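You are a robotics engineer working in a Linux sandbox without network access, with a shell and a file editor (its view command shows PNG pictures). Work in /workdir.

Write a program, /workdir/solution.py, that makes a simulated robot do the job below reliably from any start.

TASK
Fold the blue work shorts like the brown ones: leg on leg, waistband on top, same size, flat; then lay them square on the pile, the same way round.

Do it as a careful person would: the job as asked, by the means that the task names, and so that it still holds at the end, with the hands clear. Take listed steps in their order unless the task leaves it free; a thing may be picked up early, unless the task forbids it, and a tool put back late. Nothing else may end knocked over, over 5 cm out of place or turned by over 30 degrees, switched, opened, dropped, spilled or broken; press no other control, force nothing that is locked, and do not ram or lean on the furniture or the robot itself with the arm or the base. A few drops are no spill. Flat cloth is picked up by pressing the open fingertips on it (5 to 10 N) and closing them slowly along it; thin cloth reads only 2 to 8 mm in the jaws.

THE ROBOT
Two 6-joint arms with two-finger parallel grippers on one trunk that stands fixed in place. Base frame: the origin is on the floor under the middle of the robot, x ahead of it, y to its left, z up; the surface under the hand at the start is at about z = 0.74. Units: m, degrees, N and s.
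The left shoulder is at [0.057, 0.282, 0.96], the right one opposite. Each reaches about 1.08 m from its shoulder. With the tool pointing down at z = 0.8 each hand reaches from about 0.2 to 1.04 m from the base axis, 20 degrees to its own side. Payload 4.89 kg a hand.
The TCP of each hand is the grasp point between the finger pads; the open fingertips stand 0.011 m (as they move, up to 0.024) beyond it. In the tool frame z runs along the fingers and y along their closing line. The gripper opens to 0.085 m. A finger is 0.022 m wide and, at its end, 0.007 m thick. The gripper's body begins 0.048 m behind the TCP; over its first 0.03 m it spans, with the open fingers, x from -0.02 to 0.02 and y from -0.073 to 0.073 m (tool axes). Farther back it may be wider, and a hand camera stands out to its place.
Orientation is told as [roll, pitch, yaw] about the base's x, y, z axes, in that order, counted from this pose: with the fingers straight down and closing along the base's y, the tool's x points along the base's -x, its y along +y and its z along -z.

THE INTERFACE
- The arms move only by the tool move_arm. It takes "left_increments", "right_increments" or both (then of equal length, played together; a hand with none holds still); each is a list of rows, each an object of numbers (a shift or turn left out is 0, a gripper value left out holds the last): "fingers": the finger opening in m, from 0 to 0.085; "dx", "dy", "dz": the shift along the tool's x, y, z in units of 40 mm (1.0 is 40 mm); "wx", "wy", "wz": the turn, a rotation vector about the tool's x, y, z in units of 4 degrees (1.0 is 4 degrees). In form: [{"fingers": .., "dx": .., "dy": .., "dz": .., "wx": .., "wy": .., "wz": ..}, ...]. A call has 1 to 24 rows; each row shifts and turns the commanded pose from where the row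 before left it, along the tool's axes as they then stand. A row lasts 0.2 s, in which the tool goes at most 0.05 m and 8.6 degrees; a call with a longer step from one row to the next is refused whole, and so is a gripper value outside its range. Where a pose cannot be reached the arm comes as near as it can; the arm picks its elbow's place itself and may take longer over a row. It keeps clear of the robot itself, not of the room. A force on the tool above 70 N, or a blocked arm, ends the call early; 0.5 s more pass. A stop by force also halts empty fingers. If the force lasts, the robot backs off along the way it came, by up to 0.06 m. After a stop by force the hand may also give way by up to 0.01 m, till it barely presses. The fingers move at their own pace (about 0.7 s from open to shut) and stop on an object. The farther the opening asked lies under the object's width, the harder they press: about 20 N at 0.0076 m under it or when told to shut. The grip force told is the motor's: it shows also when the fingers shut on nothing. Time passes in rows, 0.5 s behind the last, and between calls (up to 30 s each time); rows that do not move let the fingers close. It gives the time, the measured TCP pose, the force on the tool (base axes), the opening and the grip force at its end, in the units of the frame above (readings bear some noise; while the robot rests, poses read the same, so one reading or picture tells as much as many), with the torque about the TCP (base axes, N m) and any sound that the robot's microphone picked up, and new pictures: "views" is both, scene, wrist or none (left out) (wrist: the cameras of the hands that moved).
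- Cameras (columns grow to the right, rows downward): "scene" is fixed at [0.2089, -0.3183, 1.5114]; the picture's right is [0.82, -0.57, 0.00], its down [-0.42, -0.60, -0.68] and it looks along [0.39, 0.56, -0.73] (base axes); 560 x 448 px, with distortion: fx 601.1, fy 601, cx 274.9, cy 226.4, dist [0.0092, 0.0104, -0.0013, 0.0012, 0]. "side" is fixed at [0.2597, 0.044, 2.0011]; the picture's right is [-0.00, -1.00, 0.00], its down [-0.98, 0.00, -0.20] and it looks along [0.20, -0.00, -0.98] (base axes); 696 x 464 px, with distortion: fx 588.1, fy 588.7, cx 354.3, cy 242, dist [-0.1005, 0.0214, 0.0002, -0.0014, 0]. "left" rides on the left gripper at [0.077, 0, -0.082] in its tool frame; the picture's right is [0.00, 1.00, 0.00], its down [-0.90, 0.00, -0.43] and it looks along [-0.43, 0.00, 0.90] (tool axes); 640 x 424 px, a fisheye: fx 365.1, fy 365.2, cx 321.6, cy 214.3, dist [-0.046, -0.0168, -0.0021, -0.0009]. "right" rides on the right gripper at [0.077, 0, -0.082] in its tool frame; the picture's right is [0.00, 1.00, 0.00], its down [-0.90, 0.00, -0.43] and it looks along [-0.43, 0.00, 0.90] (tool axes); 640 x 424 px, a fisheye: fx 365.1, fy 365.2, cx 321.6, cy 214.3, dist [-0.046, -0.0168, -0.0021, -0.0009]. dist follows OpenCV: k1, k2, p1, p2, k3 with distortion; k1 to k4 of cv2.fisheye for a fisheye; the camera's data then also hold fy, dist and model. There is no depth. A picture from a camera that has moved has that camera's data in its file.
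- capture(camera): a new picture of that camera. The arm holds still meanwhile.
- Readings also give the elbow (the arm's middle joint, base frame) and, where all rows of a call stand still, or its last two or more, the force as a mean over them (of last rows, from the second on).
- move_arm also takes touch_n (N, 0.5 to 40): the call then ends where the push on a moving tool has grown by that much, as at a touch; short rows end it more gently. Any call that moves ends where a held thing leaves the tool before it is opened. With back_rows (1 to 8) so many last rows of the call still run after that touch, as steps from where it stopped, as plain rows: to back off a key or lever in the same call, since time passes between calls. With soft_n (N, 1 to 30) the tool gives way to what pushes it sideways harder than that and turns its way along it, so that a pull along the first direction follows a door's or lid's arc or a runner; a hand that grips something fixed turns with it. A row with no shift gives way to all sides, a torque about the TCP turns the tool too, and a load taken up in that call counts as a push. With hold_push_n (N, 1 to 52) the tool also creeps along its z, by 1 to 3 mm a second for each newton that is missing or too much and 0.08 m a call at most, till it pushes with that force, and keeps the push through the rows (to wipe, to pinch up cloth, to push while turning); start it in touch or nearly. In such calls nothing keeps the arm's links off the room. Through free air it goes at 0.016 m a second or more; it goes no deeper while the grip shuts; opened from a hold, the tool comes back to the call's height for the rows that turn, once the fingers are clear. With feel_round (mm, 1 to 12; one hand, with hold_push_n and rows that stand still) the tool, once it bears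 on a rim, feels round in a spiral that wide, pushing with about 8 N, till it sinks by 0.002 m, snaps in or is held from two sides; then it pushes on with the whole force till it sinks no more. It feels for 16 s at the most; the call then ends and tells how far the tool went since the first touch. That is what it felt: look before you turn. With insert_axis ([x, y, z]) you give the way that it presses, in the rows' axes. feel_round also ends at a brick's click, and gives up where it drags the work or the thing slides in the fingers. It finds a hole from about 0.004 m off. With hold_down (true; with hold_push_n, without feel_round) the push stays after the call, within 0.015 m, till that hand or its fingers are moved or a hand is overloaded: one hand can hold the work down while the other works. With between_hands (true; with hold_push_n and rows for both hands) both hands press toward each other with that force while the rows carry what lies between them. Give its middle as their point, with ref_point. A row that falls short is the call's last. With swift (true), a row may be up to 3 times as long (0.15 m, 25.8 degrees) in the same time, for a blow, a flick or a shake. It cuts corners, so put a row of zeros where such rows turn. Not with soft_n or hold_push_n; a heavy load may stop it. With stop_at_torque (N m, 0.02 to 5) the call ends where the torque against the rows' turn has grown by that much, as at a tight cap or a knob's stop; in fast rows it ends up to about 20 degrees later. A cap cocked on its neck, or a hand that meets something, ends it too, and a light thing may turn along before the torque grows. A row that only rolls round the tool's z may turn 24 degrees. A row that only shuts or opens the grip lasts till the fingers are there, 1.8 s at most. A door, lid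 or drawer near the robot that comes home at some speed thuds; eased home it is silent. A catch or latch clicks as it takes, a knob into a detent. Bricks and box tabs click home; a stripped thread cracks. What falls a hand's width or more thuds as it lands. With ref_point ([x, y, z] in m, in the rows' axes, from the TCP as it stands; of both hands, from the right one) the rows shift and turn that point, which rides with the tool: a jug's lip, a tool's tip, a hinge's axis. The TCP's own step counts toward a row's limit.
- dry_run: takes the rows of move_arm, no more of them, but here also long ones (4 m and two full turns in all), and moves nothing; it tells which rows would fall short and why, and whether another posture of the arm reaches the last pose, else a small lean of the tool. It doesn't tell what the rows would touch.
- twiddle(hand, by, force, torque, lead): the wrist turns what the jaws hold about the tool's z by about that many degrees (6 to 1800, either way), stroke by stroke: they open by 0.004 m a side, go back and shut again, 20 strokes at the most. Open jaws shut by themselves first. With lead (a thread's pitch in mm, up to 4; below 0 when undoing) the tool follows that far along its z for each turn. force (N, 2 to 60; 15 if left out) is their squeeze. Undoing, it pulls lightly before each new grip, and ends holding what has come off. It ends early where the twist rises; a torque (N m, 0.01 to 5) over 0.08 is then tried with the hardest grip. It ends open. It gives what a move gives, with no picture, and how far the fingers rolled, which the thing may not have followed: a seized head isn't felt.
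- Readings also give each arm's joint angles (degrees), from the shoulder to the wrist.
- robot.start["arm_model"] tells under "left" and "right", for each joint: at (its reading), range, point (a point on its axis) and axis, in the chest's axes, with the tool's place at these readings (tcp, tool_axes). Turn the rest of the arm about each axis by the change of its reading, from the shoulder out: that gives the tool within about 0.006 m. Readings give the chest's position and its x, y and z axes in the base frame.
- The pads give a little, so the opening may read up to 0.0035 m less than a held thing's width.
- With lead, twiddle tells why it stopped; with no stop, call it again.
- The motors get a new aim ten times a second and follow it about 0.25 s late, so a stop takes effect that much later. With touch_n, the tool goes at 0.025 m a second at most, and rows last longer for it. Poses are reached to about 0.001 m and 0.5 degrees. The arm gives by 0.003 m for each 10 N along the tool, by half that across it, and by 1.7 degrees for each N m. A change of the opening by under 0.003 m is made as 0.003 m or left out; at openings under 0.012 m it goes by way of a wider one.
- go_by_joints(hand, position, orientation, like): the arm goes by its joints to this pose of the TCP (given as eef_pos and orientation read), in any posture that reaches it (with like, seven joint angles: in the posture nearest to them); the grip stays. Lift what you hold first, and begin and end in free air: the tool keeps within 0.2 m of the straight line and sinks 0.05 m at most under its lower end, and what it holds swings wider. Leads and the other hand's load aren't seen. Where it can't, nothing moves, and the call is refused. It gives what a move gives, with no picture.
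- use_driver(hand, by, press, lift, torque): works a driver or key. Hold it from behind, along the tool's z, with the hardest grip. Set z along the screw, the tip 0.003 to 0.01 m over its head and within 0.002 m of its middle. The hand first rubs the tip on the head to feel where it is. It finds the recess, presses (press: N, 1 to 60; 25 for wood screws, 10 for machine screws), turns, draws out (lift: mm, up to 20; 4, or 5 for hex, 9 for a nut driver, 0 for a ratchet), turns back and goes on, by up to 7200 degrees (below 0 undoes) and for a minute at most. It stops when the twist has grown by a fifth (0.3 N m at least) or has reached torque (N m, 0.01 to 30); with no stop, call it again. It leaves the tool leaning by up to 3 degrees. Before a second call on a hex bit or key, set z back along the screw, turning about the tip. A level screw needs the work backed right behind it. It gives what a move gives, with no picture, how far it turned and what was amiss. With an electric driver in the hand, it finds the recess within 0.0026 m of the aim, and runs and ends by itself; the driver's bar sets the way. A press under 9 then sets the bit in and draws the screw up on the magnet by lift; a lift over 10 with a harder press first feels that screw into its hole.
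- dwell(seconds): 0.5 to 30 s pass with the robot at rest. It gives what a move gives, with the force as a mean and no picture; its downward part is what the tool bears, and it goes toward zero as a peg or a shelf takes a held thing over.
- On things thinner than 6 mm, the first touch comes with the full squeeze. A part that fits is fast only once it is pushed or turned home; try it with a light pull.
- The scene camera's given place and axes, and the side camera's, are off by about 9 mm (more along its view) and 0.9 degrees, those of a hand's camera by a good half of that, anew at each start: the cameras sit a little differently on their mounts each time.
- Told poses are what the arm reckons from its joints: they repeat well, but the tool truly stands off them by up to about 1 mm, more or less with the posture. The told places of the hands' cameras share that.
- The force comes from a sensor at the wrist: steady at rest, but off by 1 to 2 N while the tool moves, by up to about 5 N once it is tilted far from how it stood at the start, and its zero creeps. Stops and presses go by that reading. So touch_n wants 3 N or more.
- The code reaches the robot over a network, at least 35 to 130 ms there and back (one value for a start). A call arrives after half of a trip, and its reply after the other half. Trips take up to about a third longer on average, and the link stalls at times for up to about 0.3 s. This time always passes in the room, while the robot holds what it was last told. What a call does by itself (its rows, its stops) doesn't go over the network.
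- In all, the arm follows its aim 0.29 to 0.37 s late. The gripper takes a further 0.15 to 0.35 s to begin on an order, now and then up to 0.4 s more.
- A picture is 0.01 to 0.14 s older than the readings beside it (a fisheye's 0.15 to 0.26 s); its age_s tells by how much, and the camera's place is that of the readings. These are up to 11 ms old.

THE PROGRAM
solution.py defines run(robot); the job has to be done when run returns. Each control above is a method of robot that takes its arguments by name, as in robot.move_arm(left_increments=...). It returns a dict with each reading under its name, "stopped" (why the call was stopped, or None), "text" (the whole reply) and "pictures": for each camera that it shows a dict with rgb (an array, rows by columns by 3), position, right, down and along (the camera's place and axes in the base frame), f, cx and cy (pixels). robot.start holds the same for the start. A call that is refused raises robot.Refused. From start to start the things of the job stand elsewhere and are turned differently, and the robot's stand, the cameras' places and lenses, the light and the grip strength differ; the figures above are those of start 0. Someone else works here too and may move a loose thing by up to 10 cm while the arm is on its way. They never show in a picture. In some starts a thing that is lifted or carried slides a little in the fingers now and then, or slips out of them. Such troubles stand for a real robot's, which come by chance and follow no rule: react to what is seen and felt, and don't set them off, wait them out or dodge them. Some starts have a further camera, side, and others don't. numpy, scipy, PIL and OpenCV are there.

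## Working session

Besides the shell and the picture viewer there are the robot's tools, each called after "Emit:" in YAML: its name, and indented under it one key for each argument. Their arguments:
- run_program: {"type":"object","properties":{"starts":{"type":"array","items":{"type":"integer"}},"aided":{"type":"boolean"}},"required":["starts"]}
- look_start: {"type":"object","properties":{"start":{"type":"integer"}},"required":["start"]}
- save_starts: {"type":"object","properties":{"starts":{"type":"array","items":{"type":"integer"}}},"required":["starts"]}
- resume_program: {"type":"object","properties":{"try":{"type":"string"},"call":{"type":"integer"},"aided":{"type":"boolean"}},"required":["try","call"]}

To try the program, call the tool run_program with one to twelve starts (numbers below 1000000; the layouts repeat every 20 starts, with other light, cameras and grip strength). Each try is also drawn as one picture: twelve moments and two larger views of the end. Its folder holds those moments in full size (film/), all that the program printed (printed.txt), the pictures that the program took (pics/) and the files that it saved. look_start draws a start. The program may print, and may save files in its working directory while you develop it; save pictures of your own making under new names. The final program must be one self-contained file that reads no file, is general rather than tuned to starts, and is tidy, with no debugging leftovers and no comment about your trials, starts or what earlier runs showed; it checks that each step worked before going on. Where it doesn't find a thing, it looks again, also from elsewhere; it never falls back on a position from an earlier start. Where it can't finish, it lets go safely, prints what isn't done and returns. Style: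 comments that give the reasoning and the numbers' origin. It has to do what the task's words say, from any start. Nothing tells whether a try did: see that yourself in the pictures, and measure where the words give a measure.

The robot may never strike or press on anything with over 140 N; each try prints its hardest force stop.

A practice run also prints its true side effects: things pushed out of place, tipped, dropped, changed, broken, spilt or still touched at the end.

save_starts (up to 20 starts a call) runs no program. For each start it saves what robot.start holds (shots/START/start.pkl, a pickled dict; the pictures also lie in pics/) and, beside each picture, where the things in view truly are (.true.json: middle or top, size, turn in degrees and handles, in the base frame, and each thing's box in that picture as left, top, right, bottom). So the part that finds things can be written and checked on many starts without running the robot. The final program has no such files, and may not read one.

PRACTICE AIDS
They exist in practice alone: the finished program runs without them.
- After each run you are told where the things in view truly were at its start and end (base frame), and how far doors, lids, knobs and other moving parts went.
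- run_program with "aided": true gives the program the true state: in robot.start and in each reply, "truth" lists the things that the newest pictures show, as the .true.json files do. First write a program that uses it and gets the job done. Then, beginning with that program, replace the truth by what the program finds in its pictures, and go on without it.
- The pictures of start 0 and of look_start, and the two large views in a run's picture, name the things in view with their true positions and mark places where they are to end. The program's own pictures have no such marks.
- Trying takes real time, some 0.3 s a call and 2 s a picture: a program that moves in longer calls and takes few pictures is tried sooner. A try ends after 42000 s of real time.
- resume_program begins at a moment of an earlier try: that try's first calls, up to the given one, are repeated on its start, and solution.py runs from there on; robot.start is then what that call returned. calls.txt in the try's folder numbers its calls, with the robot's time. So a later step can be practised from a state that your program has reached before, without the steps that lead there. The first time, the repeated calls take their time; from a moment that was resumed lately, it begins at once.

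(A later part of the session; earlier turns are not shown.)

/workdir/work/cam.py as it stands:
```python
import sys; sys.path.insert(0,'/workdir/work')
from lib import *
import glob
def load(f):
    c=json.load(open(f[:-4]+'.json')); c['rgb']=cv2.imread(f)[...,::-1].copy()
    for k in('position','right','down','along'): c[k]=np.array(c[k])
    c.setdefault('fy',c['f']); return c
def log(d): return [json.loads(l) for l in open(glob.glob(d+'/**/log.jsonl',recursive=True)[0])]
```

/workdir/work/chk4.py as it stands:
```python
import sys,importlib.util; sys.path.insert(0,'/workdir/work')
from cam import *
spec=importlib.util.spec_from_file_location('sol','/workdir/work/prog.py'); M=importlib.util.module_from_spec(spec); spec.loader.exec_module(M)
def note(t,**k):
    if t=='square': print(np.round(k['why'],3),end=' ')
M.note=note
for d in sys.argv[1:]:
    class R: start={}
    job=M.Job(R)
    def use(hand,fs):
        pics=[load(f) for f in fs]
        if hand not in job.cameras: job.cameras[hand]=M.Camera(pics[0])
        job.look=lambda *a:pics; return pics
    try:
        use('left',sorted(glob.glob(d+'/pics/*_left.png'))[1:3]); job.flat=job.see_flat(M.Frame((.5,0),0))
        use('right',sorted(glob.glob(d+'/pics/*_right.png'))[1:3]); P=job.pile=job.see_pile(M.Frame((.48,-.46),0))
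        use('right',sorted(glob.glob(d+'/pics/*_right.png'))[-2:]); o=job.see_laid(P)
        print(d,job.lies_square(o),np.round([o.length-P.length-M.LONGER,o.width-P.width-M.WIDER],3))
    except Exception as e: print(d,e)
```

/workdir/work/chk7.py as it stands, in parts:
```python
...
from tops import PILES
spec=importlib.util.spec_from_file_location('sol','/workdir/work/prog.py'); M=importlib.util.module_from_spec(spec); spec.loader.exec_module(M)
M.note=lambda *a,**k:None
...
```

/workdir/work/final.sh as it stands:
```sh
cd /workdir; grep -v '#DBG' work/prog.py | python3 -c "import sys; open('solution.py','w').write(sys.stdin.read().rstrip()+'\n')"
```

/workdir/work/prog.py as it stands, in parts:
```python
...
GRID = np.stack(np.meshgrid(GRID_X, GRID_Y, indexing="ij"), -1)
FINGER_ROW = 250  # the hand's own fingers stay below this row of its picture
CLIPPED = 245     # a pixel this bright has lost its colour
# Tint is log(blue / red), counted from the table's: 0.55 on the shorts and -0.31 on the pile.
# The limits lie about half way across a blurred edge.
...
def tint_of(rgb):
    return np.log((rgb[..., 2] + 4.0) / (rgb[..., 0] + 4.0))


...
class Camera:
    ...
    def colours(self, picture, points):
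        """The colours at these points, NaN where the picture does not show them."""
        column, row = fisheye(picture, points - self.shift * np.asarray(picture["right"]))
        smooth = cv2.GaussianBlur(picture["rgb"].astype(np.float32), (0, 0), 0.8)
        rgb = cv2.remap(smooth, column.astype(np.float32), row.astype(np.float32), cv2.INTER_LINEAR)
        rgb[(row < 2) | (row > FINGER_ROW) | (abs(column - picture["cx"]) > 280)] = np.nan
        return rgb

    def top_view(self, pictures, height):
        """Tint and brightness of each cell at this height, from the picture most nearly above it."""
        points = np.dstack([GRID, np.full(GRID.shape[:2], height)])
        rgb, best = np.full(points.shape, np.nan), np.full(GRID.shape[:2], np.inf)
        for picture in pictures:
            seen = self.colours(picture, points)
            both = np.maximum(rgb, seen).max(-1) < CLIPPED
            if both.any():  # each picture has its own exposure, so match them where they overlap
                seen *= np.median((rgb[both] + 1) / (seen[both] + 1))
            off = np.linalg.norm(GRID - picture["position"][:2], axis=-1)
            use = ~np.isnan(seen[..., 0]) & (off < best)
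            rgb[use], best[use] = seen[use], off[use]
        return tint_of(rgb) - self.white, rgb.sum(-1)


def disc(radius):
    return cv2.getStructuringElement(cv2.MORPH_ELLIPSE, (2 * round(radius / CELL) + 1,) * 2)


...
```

```bash
cd /workdir; python3 - <<'EOF'
s=open('work/prog.py').read()
def rep(a,b):
    global s
    assert s.count(a)==1,(s.count(a),a)
    s=s.replace(a,b)
rep('''CLIPPED = 245     # a pixel this bright has lost its colour
''','''CLIPPED = 245     # a pixel with one channel this bright has lost its colour
GLARE = 205       # no cloth is this bright on average, so it is table whatever its tint
''')
a=s.index('    def top_view'); b=s.index('def disc(')
s=s[:a]+'''    def top_view(self, pictures, height):
        """Tint and brightness of each cell at this height, from the picture most nearly above it."""
        points = np.dstack([GRID, np.full(GRID.shape[:2], height)])
        tint, light, best = (np.full(GRID.shape[:2], value) for value in (np.nan, np.nan, np.inf))
        for picture in pictures:
            rgb = self.colours(picture, points)
            bright = rgb.mean(-1) + 1
            # Each picture has its own exposure, so it is matched to the other where they overlap.
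            both = np.maximum(light, bright) < GLARE
            gain = np.median(light[both] / bright[both]) if both.any() else 1.0
            off = np.linalg.norm(GRID - picture["position"][:2], axis=-1)
            use = ~np.isnan(bright) & (off < best)
            tint[use] = np.where(bright > GLARE, 0.0, tint_of(rgb) - self.white)[use]
            light[use], best[use] = gain * bright[use], off[use]
        return tint, light


'''+s[b:]
open('work/prog.py','w').write(s)
EOF
python3 work/chk6.py runs/013_* runs/017_start30[0-3] runs/017_start306 runs/017_start31[013]; python3 work/chk4.py runs/017_start307 runs/010_start101 runs/010_start114 runs/010_start118 runs/013_start219; python3 work/chk7.py runs/017_start307 runs/013_start219 runs/013_start216 runs/010_start118
```

```text
200 flat [482] pile [266 306 265 302] err [-2 4] 0.2 half [476 310] pkt [279 305] 2.2 laid [274 301] [-2 -2 6 -4] end [274 301] [-3 -2 6 -3] 0.5
201 flat [478] pile [267 307 266 303] err [-2 5] -1.0 half [477 310] pkt [275 318] 0.8 laid [272 318] [ 1 -13  6  3] end [272 319] [ 0 -13  6  4] 0.8
202 flat [482] pile [275 304 275 305] err [-5 10] -1.0 half [487 316] pkt [297 315] -1.5 laid [291 313] [-5 -9 11 -2] end [292 314] [ -7 -10 10 -2] -0.2
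204 flat [478] pile [260 303 261 300] err [1 5] -0.5 half [468 305] pkt [266 310] 3.8 laid [263 311] [ 1 -7 -2 4] end [264 312] [ 0 -7 -2 4] 2.2
205 flat [484] pile [274 307 275 307] err [-2 9] -0.2 half [491 319] pkt [287 316] 2.0 laid [284 316] [-6 -4 3 5] end [285 316] [-7 -4 3 5] 0.2
206 flat [482] pile [262 305 262 301] err [-2 5] -0.5 half [475 310] pkt [267 313] 4.2 laid [264 317] [ 3 -10  2  4] end [265 317] [ 2 -10  3  5] 0.5
207 flat [478] pile [265 304 265 302] err [-2 8] -0.5 half [478 311] pkt [292 305] 1.5 laid [287 303] [-11 -5 11 -4] end [288 303] [-14 -4 11 -4] -0.5
208 flat [482] pile [262 305 262 301] err [-1 6] -1.0 half [474 316] pkt [265 305] 4.0 laid [267 308] [ 9 -2 4 3] end [269 307] [ 9 -2 4 3] 3.8
209 flat [480] pile [269 308 271 305] err [0 3] 0.0 half [484 312] pkt [291 305] 5.5 laid [293 304] [-14 -4  2 -3] end [291 304] [-15 -4  1 -3] 1.0
215 flat [478] pile [264 305 263 301] err [-2 2] -0.8 half [474 305] pkt [280 301] 3.2 laid [276 297] [-6 -5 10 -6] end [276 299] [-6 -5 10 -4] -0.8
216 flat [484] pile [271 308 271 306] err [-2 2] -1.0 half [489 315] pkt [286 310] 1.8 laid [282 306] [-3 -4 6 -4] end [282 307] [-3 -4 6 -4] 0.8
219 flat [482] pile [266 303 266 302] err [-7 -2] -0.5 half [479 317] pkt [274 315] 2.0 laid [276 316] [ -4 -11  6  3] end [277 317] [ -5 -11  7  4] 0.0
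300 flat [480] pile [266 307 267 304] err [ 1 -1] -0.2 half [448 307] pkt [276 306] 2.0 laid [273 304] [ -5 -11  6 -5] end [274 305] [ -7 -11  6 -5] -2.0
301 flat [484] pile [268 307 268 304] err [-1 10] -1.0 half [481 327] pkt [285 314] 2.2 laid [282 318] [-11 -9  7  9] end [284 318] [-13 -9  7  9] 2.8
302 flat [483] pile [272 305 271 305] err [-6 1] -0.8 half [489 313] pkt [289 315] 1.8 laid [287 314] [ -5 -14 13 -6] end [288 314] [ -6 -15 13 -6] -0.8
303 flat [476] pile [267 307 266 303] err [-1 -1] -0.8 half [479 305] pkt [286 307] 5.5 laid [284 299] [-2 0 10 -2] end [285 300] [-3 0 10 -2] 1.2
306 flat [476] pile [276 309 277 309] err [0 9] 0.5 half [497 318] pkt [288 312] 3.2 laid [284 319] [ -3 -13  3 -3] end [286 319] [ -4 -13  3 -2] 0.8
310 flat [484] pile [274 308 273 308] err [-2 5] 0.0 half [493 317] pkt [291 326] 3.5 laid [288 321] [-4 -9 9 6] end [288 322] [-4 -9 8 6] 1.8
311 flat [482] pile [268 293 268 306] err [-2 8] -0.8 half [483 319] pkt [289 312] 5.5 laid [278 297] [-10 -2  9 -3] end [278 297] [-11 -2  9 -4] -3.0
313 flat [484] pile [264 303 264 302] err [-4 7] 0.2 half [475 314] pkt [279 307] 3.0 laid [273 309] [-3 -8 6 -1] end [274 310] [-3 -9 5 -1] 0.5
[ 0.037 38.     7.75 ] runs/017_start307 False [-0.004 -0.022]
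[0.006 0.    4.   ] runs/010_start101 True [ 0.    -0.009]
[0.011 0.    1.75 ] runs/010_start114 True [ 0.003 -0.018]
[0.008 0.    1.25 ] runs/010_start118 True [ 0.003 -0.003]
[ 0.007  0.    -0.5  ] runs/013_start219 True [ 0.004 -0.005]
017_start307 white -0.15  | ratio 0.88 light [0.91 0.95 1.08] tint [-0.31 -0.3 ] table [0. 0. 0.] | ratio 0.97 light [0.91 0.95 1.04] tint [-0.31 -0.3 ] table [0. 0. 0.]
013_start219 white 0.09  | ratio 1.02 light [0.89 0.95 1.05] tint [-0.28 -0.27] table [0. 0. 0.] | ratio 1.05 light [0.91 0.95 1.05] tint [-0.28 -0.27] table [0. 0. 0.]
013_start216 white -0.08  | ratio 1.02 light [0.88 0.95 1.05] tint [-0.32 -0.31] table [-0.01 -0.    0.01] | ratio 0.81 light [0.9  0.96 1.05] tint [-0.32 -0.31] table [-0.02  0.    0.  ]
010_start118 white -0.11  | ratio 1.03 light [0.93 0.95 1.11] tint [-0.29 -0.28] table [0.   0.   0.57] | ratio 1.00 light [0.93 0.95 1.1 ] tint [-0.29 -0.29] table [0. 0. 0.]
```

```bash
cd /workdir; sh work/final.sh; sed -n 1,345p solution.py
```

```text
"""Fold the blue shorts like the brown ones and lay them on the pile.

1. The hand cameras look straight down and give the outlines of shorts and pile.
2. Both hands pinch the left side seam, lay that leg on the other and smooth it.
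3. Both hands pinch all layers one pile length below the waistband and lift.
   The legs swing in under the waist part, and the packet is set down flat.
4. The packet is picked up by that fold and drawn onto the pile, waistband first.
5. The right hand presses the fold flat.

The outline is measured after each step. If a hand misses or loses the cloth, the
shorts are put back, looked at anew, and the step is repeated. A packet that lies
off the pile's edges is taken down and laid again.

Cloth is described in its own frame: u runs from hem to waistband, v to the left.
Lengths are in m, angles in degrees, forces in N.
"""
import itertools
import math

import cv2
import numpy as np
from scipy.ndimage import map_coordinates
from scipy.spatial.transform import Rotation, Slerp

HANDS = ("left", "right")
UP = np.array([0.0, 0.0, 1.0])
DOWN = np.diag([-1.0, 1.0, -1.0])  # the tool's axes at orientation [0, 0, 0]
OPEN = 0.085
FINGER_WIDTH, FINGER_THICKNESS = 0.022, 0.007

TABLE = 0.74  # as given; the first pinch feels the exact height
PLY = 0.002   # what one ply reads in the jaws
LEG = 2 * PLY
PACKET = 4 * LEG
PILE_HEIGHT = 2 * PACKET  # two folded pairs
PILE_RIM = 0.012          # the shaded sides, which the pile's outline leaves out of its width
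TOLERANCE = 0.025         # what a neat fold may differ from the pile in size and edges

# Leg on leg
EDGE_OPENING = 0.04  # the gathered strip ends turned back, so take just enough for both plies
EDGE_INSET = 0.006   # the outer fingertip just stands on the cloth
EDGE_FORCE = 10.0    # the most that is advised, to draw the lower ply along
EDGE_SHORT = 0.010   # cloth that the roll of the centre fold takes up
FROM_HEM = 0.03      # near the end, so that no loose corner folds over
FROM_WAIST = 0.06    # below the stiff waistband, which loose fingers would drag along
STROKE_WAIST = 0.04  # along the waistband's seam
STROKE_HEIGHT = {"left": 0.011, "right": 0.013}  # just over two legs; the waist is thicker

# The cross fold
FOLD_OPENING = 0.07  # wide enough to draw the lower leg up as well
FOLD_FORCE = 13.0    # lighter fingers skim the top leg, much heavier ones cannot slide
WRIST_LEAN = 20.0    # side by side, the wrists lean apart, or they would meet
WIDER = 0.020        # the pile's rim, and 8 mm by which the hanging legs close up
LONGER = 0.007       # cloth that the roll of the cross fold takes up

# Onto the pile
ROLL_OPENING = 0.065  # one finger on the table before the fold, one on the packet
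ROLL_DEPTH = 0.05     # how far that one stands on it
ROLL_FORCE = 12.0     # as for the cross fold, less the part that the table bears
PILE_SHIFT = -0.005   # most of the shaded rim is on the right, where the lower hem sticks out
PILE_TURN = -1.0      # the packet is slightly sheared; this shares that between sides and ends
PRESS_FORCE = 12.0    # closes the roll; the cloth springs back no less from a harder press


class Trouble(Exception):
    """The job cannot go on."""


class Mishap(Trouble):
    """A step did not work, but it can be tried again."""


# ---------------------------------------------------------------- geometry

def turn(axis, angle):
    return Rotation.from_euler(axis, angle, degrees=True).as_matrix()


def attitude(yaw=0.0, ahead=0.0, left=0.0, spin=0.0):
    """Tool axes: spun about the fingers, which lean left and ahead in a frame turned by yaw."""
    return turn("z", yaw) @ turn("y", -ahead) @ turn("x", left) @ turn("z", spin) @ DOWN


def finger_reach(opening):
    """How far the fingertips stand beyond the TCP: 0.024 shut, 0.011 open, on a 57 mm link."""
    swing = max(opening / 2 - 0.006, 0.0)
    return 0.024 - 0.057 + math.sqrt(0.057 ** 2 - swing ** 2)


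def toe_offset(axes, opening=0.0):
    """From the TCP to the toe: the middle of the fingertips, as low as their lowest edges."""
    return axes[:, 2] * finger_reach(opening) - UP * abs(axes[2, 0]) * FINGER_WIDTH / 2


def toe_at(point, axes, opening=0.0):
    """The tool pose that puts the toe at this point."""
    return point - toe_offset(axes, opening), axes


def withdrawn(tcp, axes):
    """Where a hand goes after it has let go."""
    return tcp - 0.08 * axes[:, 2] + 0.01 * UP, axes


# ---------------------------------------------------------------- room for the arms

def arm_links(hand, tcp, along):
    """Capsules (end, end, radius) round an arm, and its spare reach, for arrays of poses.

    The lengths are those between the joint axes in robot.start["arm_model"].
    """
    side = 1 if hand == "left" else -1
    upper, fore = 0.425, 0.392
    wrist = tcp - 0.242 * along
    base = np.array([0.06, 0.42 * side, 0.96]) + 0 * wrist
    dx, dy = (wrist - base)[..., 0], (wrist - base)[..., 1]
    pan = np.arctan2(dy, dx) + side * np.arcsin(np.minimum(0.134 / np.hypot(dx, dy), 1))
    out = np.stack([np.cos(pan), np.sin(pan), 0 * pan], -1)
    across = np.cross(UP, out)
    inward = -side * across
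    neck = np.cross(along, across)
    neck /= np.linalg.norm(neck, axis=-1, keepdims=True)
    knuckle = wrist - 0.1 * neck
    far, high = ((knuckle - base) * out).sum(-1), (knuckle - base)[..., 2]
    span = np.hypot(far, high)
    bend = np.arccos(np.clip((span ** 2 - upper ** 2 - fore ** 2) / (2 * upper * fore), -1, 1))
    rise = np.arctan2(high, far) + np.arctan2(fore * np.sin(bend), upper + fore * np.cos(bend))
    elbow = base + upper * (np.cos(rise)[..., None] * out + np.sin(rise)[..., None] * UP)
    fore_end = knuckle - 0.127 * inward
    return [(base, base + 0.155 * inward, 0.062),
            (base + 0.138 * inward, elbow + 0.138 * inward, 0.056),
            (elbow + 0.165 * inward, elbow, 0.062),
            (elbow, fore_end, 0.042),
            (fore_end - 0.025 * inward, knuckle, 0.042),
            (knuckle - 0.025 * neck, wrist, 0.042),
            (wrist - 0.025 * along, tcp - 0.1 * along, 0.042),
            (tcp - 0.1 * along, tcp - 0.04 * along, 0.055)], np.minimum(3 * (upper + fore - span), span - 0.166)


def capsule_gap(one, other):
    def dot(a, b):
        return (a * b).sum(-1)

    u, v, w = one[1] - one[0], other[1] - other[0], one[0] - other[0]
    uu, uv, vv, uw, vw = dot(u, u), dot(u, v), dot(v, v), dot(u, w), dot(v, w)
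    s = np.clip((uv * vw - vv * uw) / np.maximum(uu * vv - uv * uv, 1e-12), 0, 1)
    t = np.clip((uv * s + vw) / vv, 0, 1)
    s = np.clip((uv * t - uw) / uu, 0, 1)
    return np.linalg.norm(w + s[..., None] * u - t[..., None] * v, axis=-1) - one[2] - other[2]


def room(paths):
    """For each two-handed path, the least room that the arms have along it.

    The robot halts at about 0.03 m of it, and where an elbow is straight or fully bent.
    """
    links, gaps = {}, []
    for hand in HANDS:
        tcp = np.array([[p for p, _ in path[hand]] for path in paths])
        along = np.array([[axes[:, 2] for _, axes in path[hand]] for path in paths])
        links[hand], spare = arm_links(hand, tcp, along)
        gaps.append(0.03 + spare)
        gaps += [capsule_gap(a, b) + 0.015 for a in links[hand][:2] for b in links[hand][4:]]
    gaps += [capsule_gap(a, b) for a in links["left"][3:] for b in links["right"]]
    return np.min(gaps, axis=(0, 2))


def best_choice(choices, path_of, cost_of):
    """The cheapest choice that leaves 0.06 m of room; failing that, the roomiest."""
    rooms = room([path_of(*choice) for choice in choices])
    costs = np.array([cost_of(*choice) for choice in choices])
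    best = int(np.argmax(np.minimum(rooms, 0.06) - 1e-4 * costs))
    if rooms[best] < 0.025:
        raise Trouble("the arms cannot reach there together")
    return choices[best]


# ---------------------------------------------------------------- seeing

CELL = 0.002
GRID_X, GRID_Y = np.arange(0.05, 1.1, CELL), np.arange(-1.0, 0.75, CELL)
GRID = np.stack(np.meshgrid(GRID_X, GRID_Y, indexing="ij"), -1)
FINGER_ROW = 250  # the hand's own fingers stay below this row of its picture
CLIPPED = 245     # a pixel with one channel this bright has lost its colour
GLARE = 205       # no cloth is this bright on average, so it is table whatever its tint
# Tint is log(blue / red), counted from the table's: 0.55 on the shorts and -0.31 on the pile.
# The limits lie about half way across a blurred edge.
BLUE, BROWN = 0.22, -0.16


def fisheye(picture, points):
    """Columns and rows at which a hand camera shows these points."""
    ray = points - np.asarray(picture["position"])
    x, y, z = (ray @ np.asarray(picture[axis]) for axis in ("right", "down", "along"))
    radius = np.hypot(x, y) + 1e-9
    angle = np.minimum(np.arctan2(radius, z), 1.3)
    scale = angle * np.polyval([*picture["dist"][::-1], 1.0], angle ** 2) / radius
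    return picture["cx"] + picture["f"] * x * scale, picture["cy"] + picture["fy"] * y * scale


def tint_of(rgb):
    return np.log((rgb[..., 2] + 4.0) / (rgb[..., 0] + 4.0))


def mount_error(picture):
    """How far the camera sits to the right of its told place, from where it sees the open pads."""
    band = cv2.GaussianBlur(picture["rgb"].max(-1).astype(np.float32), (0, 0), 1.2)[305:345]
    step = np.gradient(np.log(band + 10), axis=1)
    middle = round(picture["cx"])
    near, far = 85, 150  # the pads' inner edges lie about 120 columns from the middle
    left = middle - near - np.argmax(step[:, middle - near:middle - far:-1], axis=1)
    right = middle + near + np.argmin(step[:, middle + near:middle + far], axis=1)
    columns = np.median(left + right) / 2 - picture["cx"]
    return float(np.clip(-columns * 0.125 / picture["f"], -0.01, 0.01))  # pads 0.125 m away


class Camera:
    """A hand camera, with the table's colour as its white and its sideways error taken out."""

    def __init__(self, picture):
        self.shift = mount_error(picture)
        rgb = picture["rgb"][:FINGER_ROW].reshape(-1, 3).astype(float)
        rgb = rgb[rgb.max(1) < CLIPPED]
        bright = rgb.min(1)
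        self.white = np.median(tint_of(rgb[bright >= np.percentile(bright, 85)]))

    def colours(self, picture, points):
        """The colours at these points, NaN where the picture does not show them."""
        column, row = fisheye(picture, points - self.shift * np.asarray(picture["right"]))
        smooth = cv2.GaussianBlur(picture["rgb"].astype(np.float32), (0, 0), 0.8)
        rgb = cv2.remap(smooth, column.astype(np.float32), row.astype(np.float32), cv2.INTER_LINEAR)
        rgb[(row < 2) | (row > FINGER_ROW) | (abs(column - picture["cx"]) > 280)] = np.nan
        return rgb

    def top_view(self, pictures, height):
        """Tint and brightness of each cell at this height, from the picture most nearly above it."""
        points = np.dstack([GRID, np.full(GRID.shape[:2], height)])
        tint, light, best = (np.full(GRID.shape[:2], value) for value in (np.nan, np.nan, np.inf))
        for picture in pictures:
            rgb = self.colours(picture, points)
            bright = rgb.mean(-1) + 1
            # Each picture has its own exposure, so it is matched to the other where they overlap.
            both = np.maximum(light, bright) < GLARE
            gain = np.median(light[both] / bright[both]) if both.any() else 1.0
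            off = np.linalg.norm(GRID - picture["position"][:2], axis=-1)
            use = ~np.isnan(bright) & (off < best)
            tint[use] = np.where(bright > GLARE, 0.0, tint_of(rgb) - self.white)[use]
            light[use], best[use] = gain * bright[use], off[use]
        return tint, light


def disc(radius):
    return cv2.getStructuringElement(cv2.MORPH_ELLIPSE, (2 * round(radius / CELL) + 1,) * 2)


def patches(mask):
    """The filled patches of a mask that are big enough for a garment, largest first."""
    mask = cv2.morphologyEx(mask.astype(np.uint8), cv2.MORPH_CLOSE, disc(0.004))
    mask = cv2.morphologyEx(mask, cv2.MORPH_OPEN, disc(0.004))
    rims, _ = cv2.findContours(mask, cv2.RETR_EXTERNAL, cv2.CHAIN_APPROX_NONE)
    rims = sorted(rims, key=cv2.contourArea, reverse=True)
    return [cv2.drawContours(np.zeros_like(mask), [rim], 0, 1, -1) > 0
            for rim in rims if cv2.contourArea(rim) * CELL ** 2 > 0.02]


def grown(mask, by):
    return cv2.dilate(mask.astype(np.uint8), disc(by)) > 0


def cut_off(mask, tint):
    """Whether a patch runs out of the pictures."""
    return np.isnan(tint[grown(mask, 0.006)]).any()


def extent(points):
    """The lowest and the highest coordinates, but for a few stray cells."""
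    return np.percentile(points, [0.05, 99.95], axis=0)


class Frame:
    """A place on the table with the directions u and v."""

    def __init__(self, centre, yaw):
        self.centre, self.yaw, self.axes = np.array(centre, float), yaw, turn("z", yaw)

    def point(self, u, v, z):
        return np.append(self.centre, z) + self.axes @ [u, v, 0.0]

    def locate(self, points):
        return (points[..., :2] - self.centre) @ self.axes[:2, :2]


class Outline(Frame):
    """A garment seen from above, in a frame at the middle of its bounding rectangle."""

    def __init__(self, mask, yaw=None):
        self.mask, self.points = mask, GRID[mask]
        self.area = mask.sum() * CELL ** 2
        yaw = self.edge_direction() if yaw is None else yaw
        turned = Frame((0, 0), yaw)
        low, high = extent(turned.locate(self.points))
        super().__init__(turned.point(*(low + high) / 2, 0)[:2], yaw)
        self.length, self.width = high - low + CELL
        self.own = self.locate(self.points)

    def edge_direction(self):
        """The turn, within 45 degrees, at which most of the rim runs along or across."""
        rim = GRID[self.mask & grown(~self.mask, CELL)]
        rim = rim + np.random.default_rng(0).uniform(-CELL / 2, CELL / 2, rim.shape)  # hides the grid

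        def lined_up(yaw):
            own = np.sort(rim @ turn("z", yaw)[:2, :2], axis=0)
            return sum((np.searchsorted(c, c + 0.004) - np.arange(len(c))).sum() for c in own.T)

        return float(max(np.arange(-45, 45, 0.25), key=lined_up))

    def facing(self, emptiness):
        """This outline turned by the quarter turns that make a given part of it the emptiest."""
        turns = [Outline(self.mask, self.yaw + quarter) for quarter in (0, 90, -90, 180)]
        return min(turns, key=lambda outline: emptiness(outline, *outline.own.T).sum())

    @classmethod
    def like(cls, mask, shape, yaw):
        """The outline at that turn near yaw at which the mask best covers a shape of (u, v) points."""
        soft = cv2.GaussianBlur(mask.astype(np.float32), (0, 0), 0.008 / CELL)
        shape, middle = shape - shape.mean(0), GRID[mask].mean(0) - GRID[0, 0]

        def covered(angle):
            cells = (shape @ turn("z", angle)[:2, :2].T + middle) / CELL
            return map_coordinates(soft, cells.T, order=1).sum()

        return cls(mask, float(max(yaw + np.arange(-20, 20, 0.25), key=covered)))

    def check_size(self, length, width, what):
        """Within 3 cm a later step can still come out right; a loose pinch may shorten it by 6."""
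        if not (-0.06 < self.length - length < 0.03 and abs(self.width - width) < 0.03):
            raise Trouble(f"{what} {self.length:.3f} x {self.width:.3f} m, not {length:.3f} x {width:.3f}")

    def sides(self, u):
        """The right and the left edge at u."""
        v = self.own[abs(self.own[:, 0] - u) < 0.004, 1]
        if not len(v):
            raise Trouble("no cloth where it should lie")
        return v.min(), v.max()
```

```bash
cd /workdir && wc -l solution.py && sed -n 1,345p solution.py
```

```text
866 solution.py
"""Fold the blue shorts like the brown ones and lay them on the pile.

1. The hand cameras look straight down and give the outlines of shorts and pile.
2. Both hands pinch the left side seam, lay that leg on the other and smooth it.
3. Both hands pinch all layers one pile length below the waistband and lift.
   The legs swing in under the waist part, and the packet is set down flat.
4. The packet is picked up by that fold and drawn onto the pile, waistband first.
5. The right hand presses the fold flat.

The outline is measured after each step. If a hand misses or loses the cloth, the
shorts are put back, looked at anew, and the step is repeated. A packet that lies
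off the pile's edges is taken down and laid again.

Cloth is described in its own frame: u runs from hem to waistband, v to the left.
Lengths are in m, angles in degrees, forces in N.
"""
import itertools
import math

import cv2
import numpy as np
from scipy.ndimage import map_coordinates
from scipy.spatial.transform import Rotation, Slerp

HANDS = ("left", "right")
UP = np.array([0.0, 0.0, 1.0])
DOWN = np.diag([-1.0, 1.0, -1.0])  # the tool's axes at orientation [0, 0, 0]
OPEN = 0.085
FINGER_WIDTH, FINGER_THICKNESS = 0.022, 0.007

TABLE = 0.74  # as given; the first pinch feels the exact height
PLY = 0.002   # what one ply reads in the jaws
LEG = 2 * PLY
PACKET = 4 * LEG
PILE_HEIGHT = 2 * PACKET  # two folded pairs
PILE_RIM = 0.012          # the shaded sides, which the pile's outline leaves out of its width
TOLERANCE = 0.025         # what a neat fold may differ from the pile in size and edges

# Leg on leg
EDGE_OPENING = 0.04  # the gathered strip ends turned back, so take just enough for both plies
EDGE_INSET = 0.006   # the outer fingertip just stands on the cloth
EDGE_FORCE = 10.0    # the most that is advised, to draw the lower ply along
EDGE_SHORT = 0.010   # cloth that the roll of the centre fold takes up
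FROM_HEM = 0.03      # near the end, so that no loose corner folds over
FROM_WAIST = 0.06    # below the stiff waistband, which loose fingers would drag along
STROKE_WAIST = 0.04  # along the waistband's seam
STROKE_HEIGHT = {"left": 0.011, "right": 0.013}  # just over two legs; the waist is thicker

# The cross fold
FOLD_OPENING = 0.07  # wide enough to draw the lower leg up as well
FOLD_FORCE = 13.0    # lighter fingers skim the top leg, much heavier ones cannot slide
WRIST_LEAN = 20.0    # side by side, the wrists lean apart, or they would meet
WIDER = 0.020        # the pile's rim, and 8 mm by which the hanging legs close up
LONGER = 0.007       # cloth that the roll of the cross fold takes up

# Onto the pile
ROLL_OPENING = 0.065  # one finger on the table before the fold, one on the packet
ROLL_DEPTH = 0.05     # how far that one stands on it
ROLL_FORCE = 12.0     # as for the cross fold, less the part that the table bears
PILE_SHIFT = -0.005   # most of the shaded rim is on the right, where the lower hem sticks out
PILE_TURN = -1.0      # the packet is slightly sheared; this shares that between sides and ends
PRESS_FORCE = 12.0    # closes the roll; the cloth springs back no less from a harder press


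class Trouble(Exception):
    """The job cannot go on."""


class Mishap(Trouble):
    """A step did not work, but it can be tried again."""


# ---------------------------------------------------------------- geometry

def turn(axis, angle):
    return Rotation.from_euler(axis, angle, degrees=True).as_matrix()


def attitude(yaw=0.0, ahead=0.0, left=0.0, spin=0.0):
    """Tool axes: spun about the fingers, which lean left and ahead in a frame turned by yaw."""
    return turn("z", yaw) @ turn("y", -ahead) @ turn("x", left) @ turn("z", spin) @ DOWN


def finger_reach(opening):
    """How far the fingertips stand beyond the TCP: 0.024 shut, 0.011 open, on a 57 mm link."""
    swing = max(opening / 2 - 0.006, 0.0)
    return 0.024 - 0.057 + math.sqrt(0.057 ** 2 - swing ** 2)


def toe_offset(axes, opening=0.0):
    """From the TCP to the toe: the middle of the fingertips, as low as their lowest edges."""
    return axes[:, 2] * finger_reach(opening) - UP * abs(axes[2, 0]) * FINGER_WIDTH / 2


def toe_at(point, axes, opening=0.0):
    """The tool pose that puts the toe at this point."""
    return point - toe_offset(axes, opening), axes


def withdrawn(tcp, axes):
    """Where a hand goes after it has let go."""
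    return tcp - 0.08 * axes[:, 2] + 0.01 * UP, axes


# ---------------------------------------------------------------- room for the arms

def arm_links(hand, tcp, along):
    """Capsules (end, end, radius) round an arm, and its spare reach, for arrays of poses.

    The lengths are those between the joint axes in robot.start["arm_model"].
    """
    side = 1 if hand == "left" else -1
    upper, fore = 0.425, 0.392
    wrist = tcp - 0.242 * along
    base = np.array([0.06, 0.42 * side, 0.96]) + 0 * wrist
    dx, dy = (wrist - base)[..., 0], (wrist - base)[..., 1]
    pan = np.arctan2(dy, dx) + side * np.arcsin(np.minimum(0.134 / np.hypot(dx, dy), 1))
    out = np.stack([np.cos(pan), np.sin(pan), 0 * pan], -1)
    across = np.cross(UP, out)
    inward = -side * across
    neck = np.cross(along, across)
    neck /= np.linalg.norm(neck, axis=-1, keepdims=True)
    knuckle = wrist - 0.1 * neck
    far, high = ((knuckle - base) * out).sum(-1), (knuckle - base)[..., 2]
    span = np.hypot(far, high)
    bend = np.arccos(np.clip((span ** 2 - upper ** 2 - fore ** 2) / (2 * upper * fore), -1, 1))
    rise = np.arctan2(high, far) + np.arctan2(fore * np.sin(bend), upper + fore * np.cos(bend))
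    elbow = base + upper * (np.cos(rise)[..., None] * out + np.sin(rise)[..., None] * UP)
    fore_end = knuckle - 0.127 * inward
    return [(base, base + 0.155 * inward, 0.062),
            (base + 0.138 * inward, elbow + 0.138 * inward, 0.056),
            (elbow + 0.165 * inward, elbow, 0.062),
            (elbow, fore_end, 0.042),
            (fore_end - 0.025 * inward, knuckle, 0.042),
            (knuckle - 0.025 * neck, wrist, 0.042),
            (wrist - 0.025 * along, tcp - 0.1 * along, 0.042),
            (tcp - 0.1 * along, tcp - 0.04 * along, 0.055)], np.minimum(3 * (upper + fore - span), span - 0.166)


def capsule_gap(one, other):
    def dot(a, b):
        return (a * b).sum(-1)

    u, v, w = one[1] - one[0], other[1] - other[0], one[0] - other[0]
    uu, uv, vv, uw, vw = dot(u, u), dot(u, v), dot(v, v), dot(u, w), dot(v, w)
    s = np.clip((uv * vw - vv * uw) / np.maximum(uu * vv - uv * uv, 1e-12), 0, 1)
    t = np.clip((uv * s + vw) / vv, 0, 1)
    s = np.clip((uv * t - uw) / uu, 0, 1)
    return np.linalg.norm(w + s[..., None] * u - t[..., None] * v, axis=-1) - one[2] - other[2]


def room(paths):
    """For each two-handed path, the least room that the arms have along it.

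    The robot halts at about 0.03 m of it, and where an elbow is straight or fully bent.
    """
    links, gaps = {}, []
    for hand in HANDS:
        tcp = np.array([[p for p, _ in path[hand]] for path in paths])
        along = np.array([[axes[:, 2] for _, axes in path[hand]] for path in paths])
        links[hand], spare = arm_links(hand, tcp, along)
        gaps.append(0.03 + spare)
        gaps += [capsule_gap(a, b) + 0.015 for a in links[hand][:2] for b in links[hand][4:]]
    gaps += [capsule_gap(a, b) for a in links["left"][3:] for b in links["right"]]
    return np.min(gaps, axis=(0, 2))


def best_choice(choices, path_of, cost_of):
    """The cheapest choice that leaves 0.06 m of room; failing that, the roomiest."""
    rooms = room([path_of(*choice) for choice in choices])
    costs = np.array([cost_of(*choice) for choice in choices])
    best = int(np.argmax(np.minimum(rooms, 0.06) - 1e-4 * costs))
    if rooms[best] < 0.025:
        raise Trouble("the arms cannot reach there together")
    return choices[best]


# ---------------------------------------------------------------- seeing

CELL = 0.002
GRID_X, GRID_Y = np.arange(0.05, 1.1, CELL), np.arange(-1.0, 0.75, CELL)
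GRID = np.stack(np.meshgrid(GRID_X, GRID_Y, indexing="ij"), -1)
FINGER_ROW = 250  # the hand's own fingers stay below this row of its picture
CLIPPED = 245     # a pixel with one channel this bright has lost its colour
GLARE = 205       # no cloth is this bright on average, so it is table whatever its tint
# Tint is log(blue / red), counted from the table's: 0.55 on the shorts and -0.31 on the pile.
# The limits lie about half way across a blurred edge.
BLUE, BROWN = 0.22, -0.16


def fisheye(picture, points):
    """Columns and rows at which a hand camera shows these points."""
    ray = points - np.asarray(picture["position"])
    x, y, z = (ray @ np.asarray(picture[axis]) for axis in ("right", "down", "along"))
    radius = np.hypot(x, y) + 1e-9
    angle = np.minimum(np.arctan2(radius, z), 1.3)
    scale = angle * np.polyval([*picture["dist"][::-1], 1.0], angle ** 2) / radius
    return picture["cx"] + picture["f"] * x * scale, picture["cy"] + picture["fy"] * y * scale


def tint_of(rgb):
    return np.log((rgb[..., 2] + 4.0) / (rgb[..., 0] + 4.0))


def mount_error(picture):
    """How far the camera sits to the right of its told place, from where it sees the open pads."""
    band = cv2.GaussianBlur(picture["rgb"].max(-1).astype(np.float32), (0, 0), 1.2)[305:345]
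    step = np.gradient(np.log(band + 10), axis=1)
    middle = round(picture["cx"])
    near, far = 85, 150  # the pads' inner edges lie about 120 columns from the middle
    left = middle - near - np.argmax(step[:, middle - near:middle - far:-1], axis=1)
    right = middle + near + np.argmin(step[:, middle + near:middle + far], axis=1)
    columns = np.median(left + right) / 2 - picture["cx"]
    return float(np.clip(-columns * 0.125 / picture["f"], -0.01, 0.01))  # pads 0.125 m away


class Camera:
    """A hand camera, with the table's colour as its white and its sideways error taken out."""

    def __init__(self, picture):
        self.shift = mount_error(picture)
        rgb = picture["rgb"][:FINGER_ROW].reshape(-1, 3).astype(float)
        rgb = rgb[rgb.max(1) < CLIPPED]
        bright = rgb.min(1)
        self.white = np.median(tint_of(rgb[bright >= np.percentile(bright, 85)]))

    def colours(self, picture, points):
        """The colours at these points, NaN where the picture does not show them."""
        column, row = fisheye(picture, points - self.shift * np.asarray(picture["right"]))
        smooth = cv2.GaussianBlur(picture["rgb"].astype(np.float32), (0, 0), 0.8)
        rgb = cv2.remap(smooth, column.astype(np.float32), row.astype(np.float32), cv2.INTER_LINEAR)
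        rgb[(row < 2) | (row > FINGER_ROW) | (abs(column - picture["cx"]) > 280)] = np.nan
        return rgb

    def top_view(self, pictures, height):
        """Tint and brightness of each cell at this height, from the picture most nearly above it."""
        points = np.dstack([GRID, np.full(GRID.shape[:2], height)])
        tint, light, best = (np.full(GRID.shape[:2], value) for value in (np.nan, np.nan, np.inf))
        for picture in pictures:
            rgb = self.colours(picture, points)
            bright = rgb.mean(-1) + 1
            # Each picture has its own exposure, so it is matched to the other where they overlap.
            both = np.maximum(light, bright) < GLARE
            gain = np.median(light[both] / bright[both]) if both.any() else 1.0
            off = np.linalg.norm(GRID - picture["position"][:2], axis=-1)
            use = ~np.isnan(bright) & (off < best)
            tint[use] = np.where(bright > GLARE, 0.0, tint_of(rgb) - self.white)[use]
            light[use], best[use] = gain * bright[use], off[use]
        return tint, light


def disc(radius):
    return cv2.getStructuringElement(cv2.MORPH_ELLIPSE, (2 * round(radius / CELL) + 1,) * 2)


def patches(mask):
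    """The filled patches of a mask that are big enough for a garment, largest first."""
    mask = cv2.morphologyEx(mask.astype(np.uint8), cv2.MORPH_CLOSE, disc(0.004))
    mask = cv2.morphologyEx(mask, cv2.MORPH_OPEN, disc(0.004))
    rims, _ = cv2.findContours(mask, cv2.RETR_EXTERNAL, cv2.CHAIN_APPROX_NONE)
    rims = sorted(rims, key=cv2.contourArea, reverse=True)
    return [cv2.drawContours(np.zeros_like(mask), [rim], 0, 1, -1) > 0
            for rim in rims if cv2.contourArea(rim) * CELL ** 2 > 0.02]


def grown(mask, by):
    return cv2.dilate(mask.astype(np.uint8), disc(by)) > 0


def cut_off(mask, tint):
    """Whether a patch runs out of the pictures."""
    return np.isnan(tint[grown(mask, 0.006)]).any()


def extent(points):
    """The lowest and the highest coordinates, but for a few stray cells."""
    return np.percentile(points, [0.05, 99.95], axis=0)


class Frame:
    """A place on the table with the directions u and v."""

    def __init__(self, centre, yaw):
        self.centre, self.yaw, self.axes = np.array(centre, float), yaw, turn("z", yaw)

    def point(self, u, v, z):
        return np.append(self.centre, z) + self.axes @ [u, v, 0.0]

    def locate(self, points):
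        return (points[..., :2] - self.centre) @ self.axes[:2, :2]


class Outline(Frame):
    """A garment seen from above, in a frame at the middle of its bounding rectangle."""

    def __init__(self, mask, yaw=None):
        self.mask, self.points = mask, GRID[mask]
        self.area = mask.sum() * CELL ** 2
        yaw = self.edge_direction() if yaw is None else yaw
        turned = Frame((0, 0), yaw)
        low, high = extent(turned.locate(self.points))
        super().__init__(turned.point(*(low + high) / 2, 0)[:2], yaw)
        self.length, self.width = high - low + CELL
        self.own = self.locate(self.points)

    def edge_direction(self):
        """The turn, within 45 degrees, at which most of the rim runs along or across."""
        rim = GRID[self.mask & grown(~self.mask, CELL)]
        rim = rim + np.random.default_rng(0).uniform(-CELL / 2, CELL / 2, rim.shape)  # hides the grid

        def lined_up(yaw):
            own = np.sort(rim @ turn("z", yaw)[:2, :2], axis=0)
            return sum((np.searchsorted(c, c + 0.004) - np.arange(len(c))).sum() for c in own.T)

        return float(max(np.arange(-45, 45, 0.25), key=lined_up))

    def facing(self, emptiness):
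        """This outline turned by the quarter turns that make a given part of it the emptiest."""
        turns = [Outline(self.mask, self.yaw + quarter) for quarter in (0, 90, -90, 180)]
        return min(turns, key=lambda outline: emptiness(outline, *outline.own.T).sum())

    @classmethod
    def like(cls, mask, shape, yaw):
        """The outline at that turn near yaw at which the mask best covers a shape of (u, v) points."""
        soft = cv2.GaussianBlur(mask.astype(np.float32), (0, 0), 0.008 / CELL)
        shape, middle = shape - shape.mean(0), GRID[mask].mean(0) - GRID[0, 0]

        def covered(angle):
            cells = (shape @ turn("z", angle)[:2, :2].T + middle) / CELL
            return map_coordinates(soft, cells.T, order=1).sum()

        return cls(mask, float(max(yaw + np.arange(-20, 20, 0.25), key=covered)))

    def check_size(self, length, width, what):
        """Within 3 cm a later step can still come out right; a loose pinch may shorten it by 6."""
        if not (-0.06 < self.length - length < 0.03 and abs(self.width - width) < 0.03):
            raise Trouble(f"{what} {self.length:.3f} x {self.width:.3f} m, not {length:.3f} x {width:.3f}")

    def sides(self, u):
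        """The right and the left edge at u."""
        v = self.own[abs(self.own[:, 0] - u) < 0.004, 1]
        if not len(v):
            raise Trouble("no cloth where it should lie")
        return v.min(), v.max()
```

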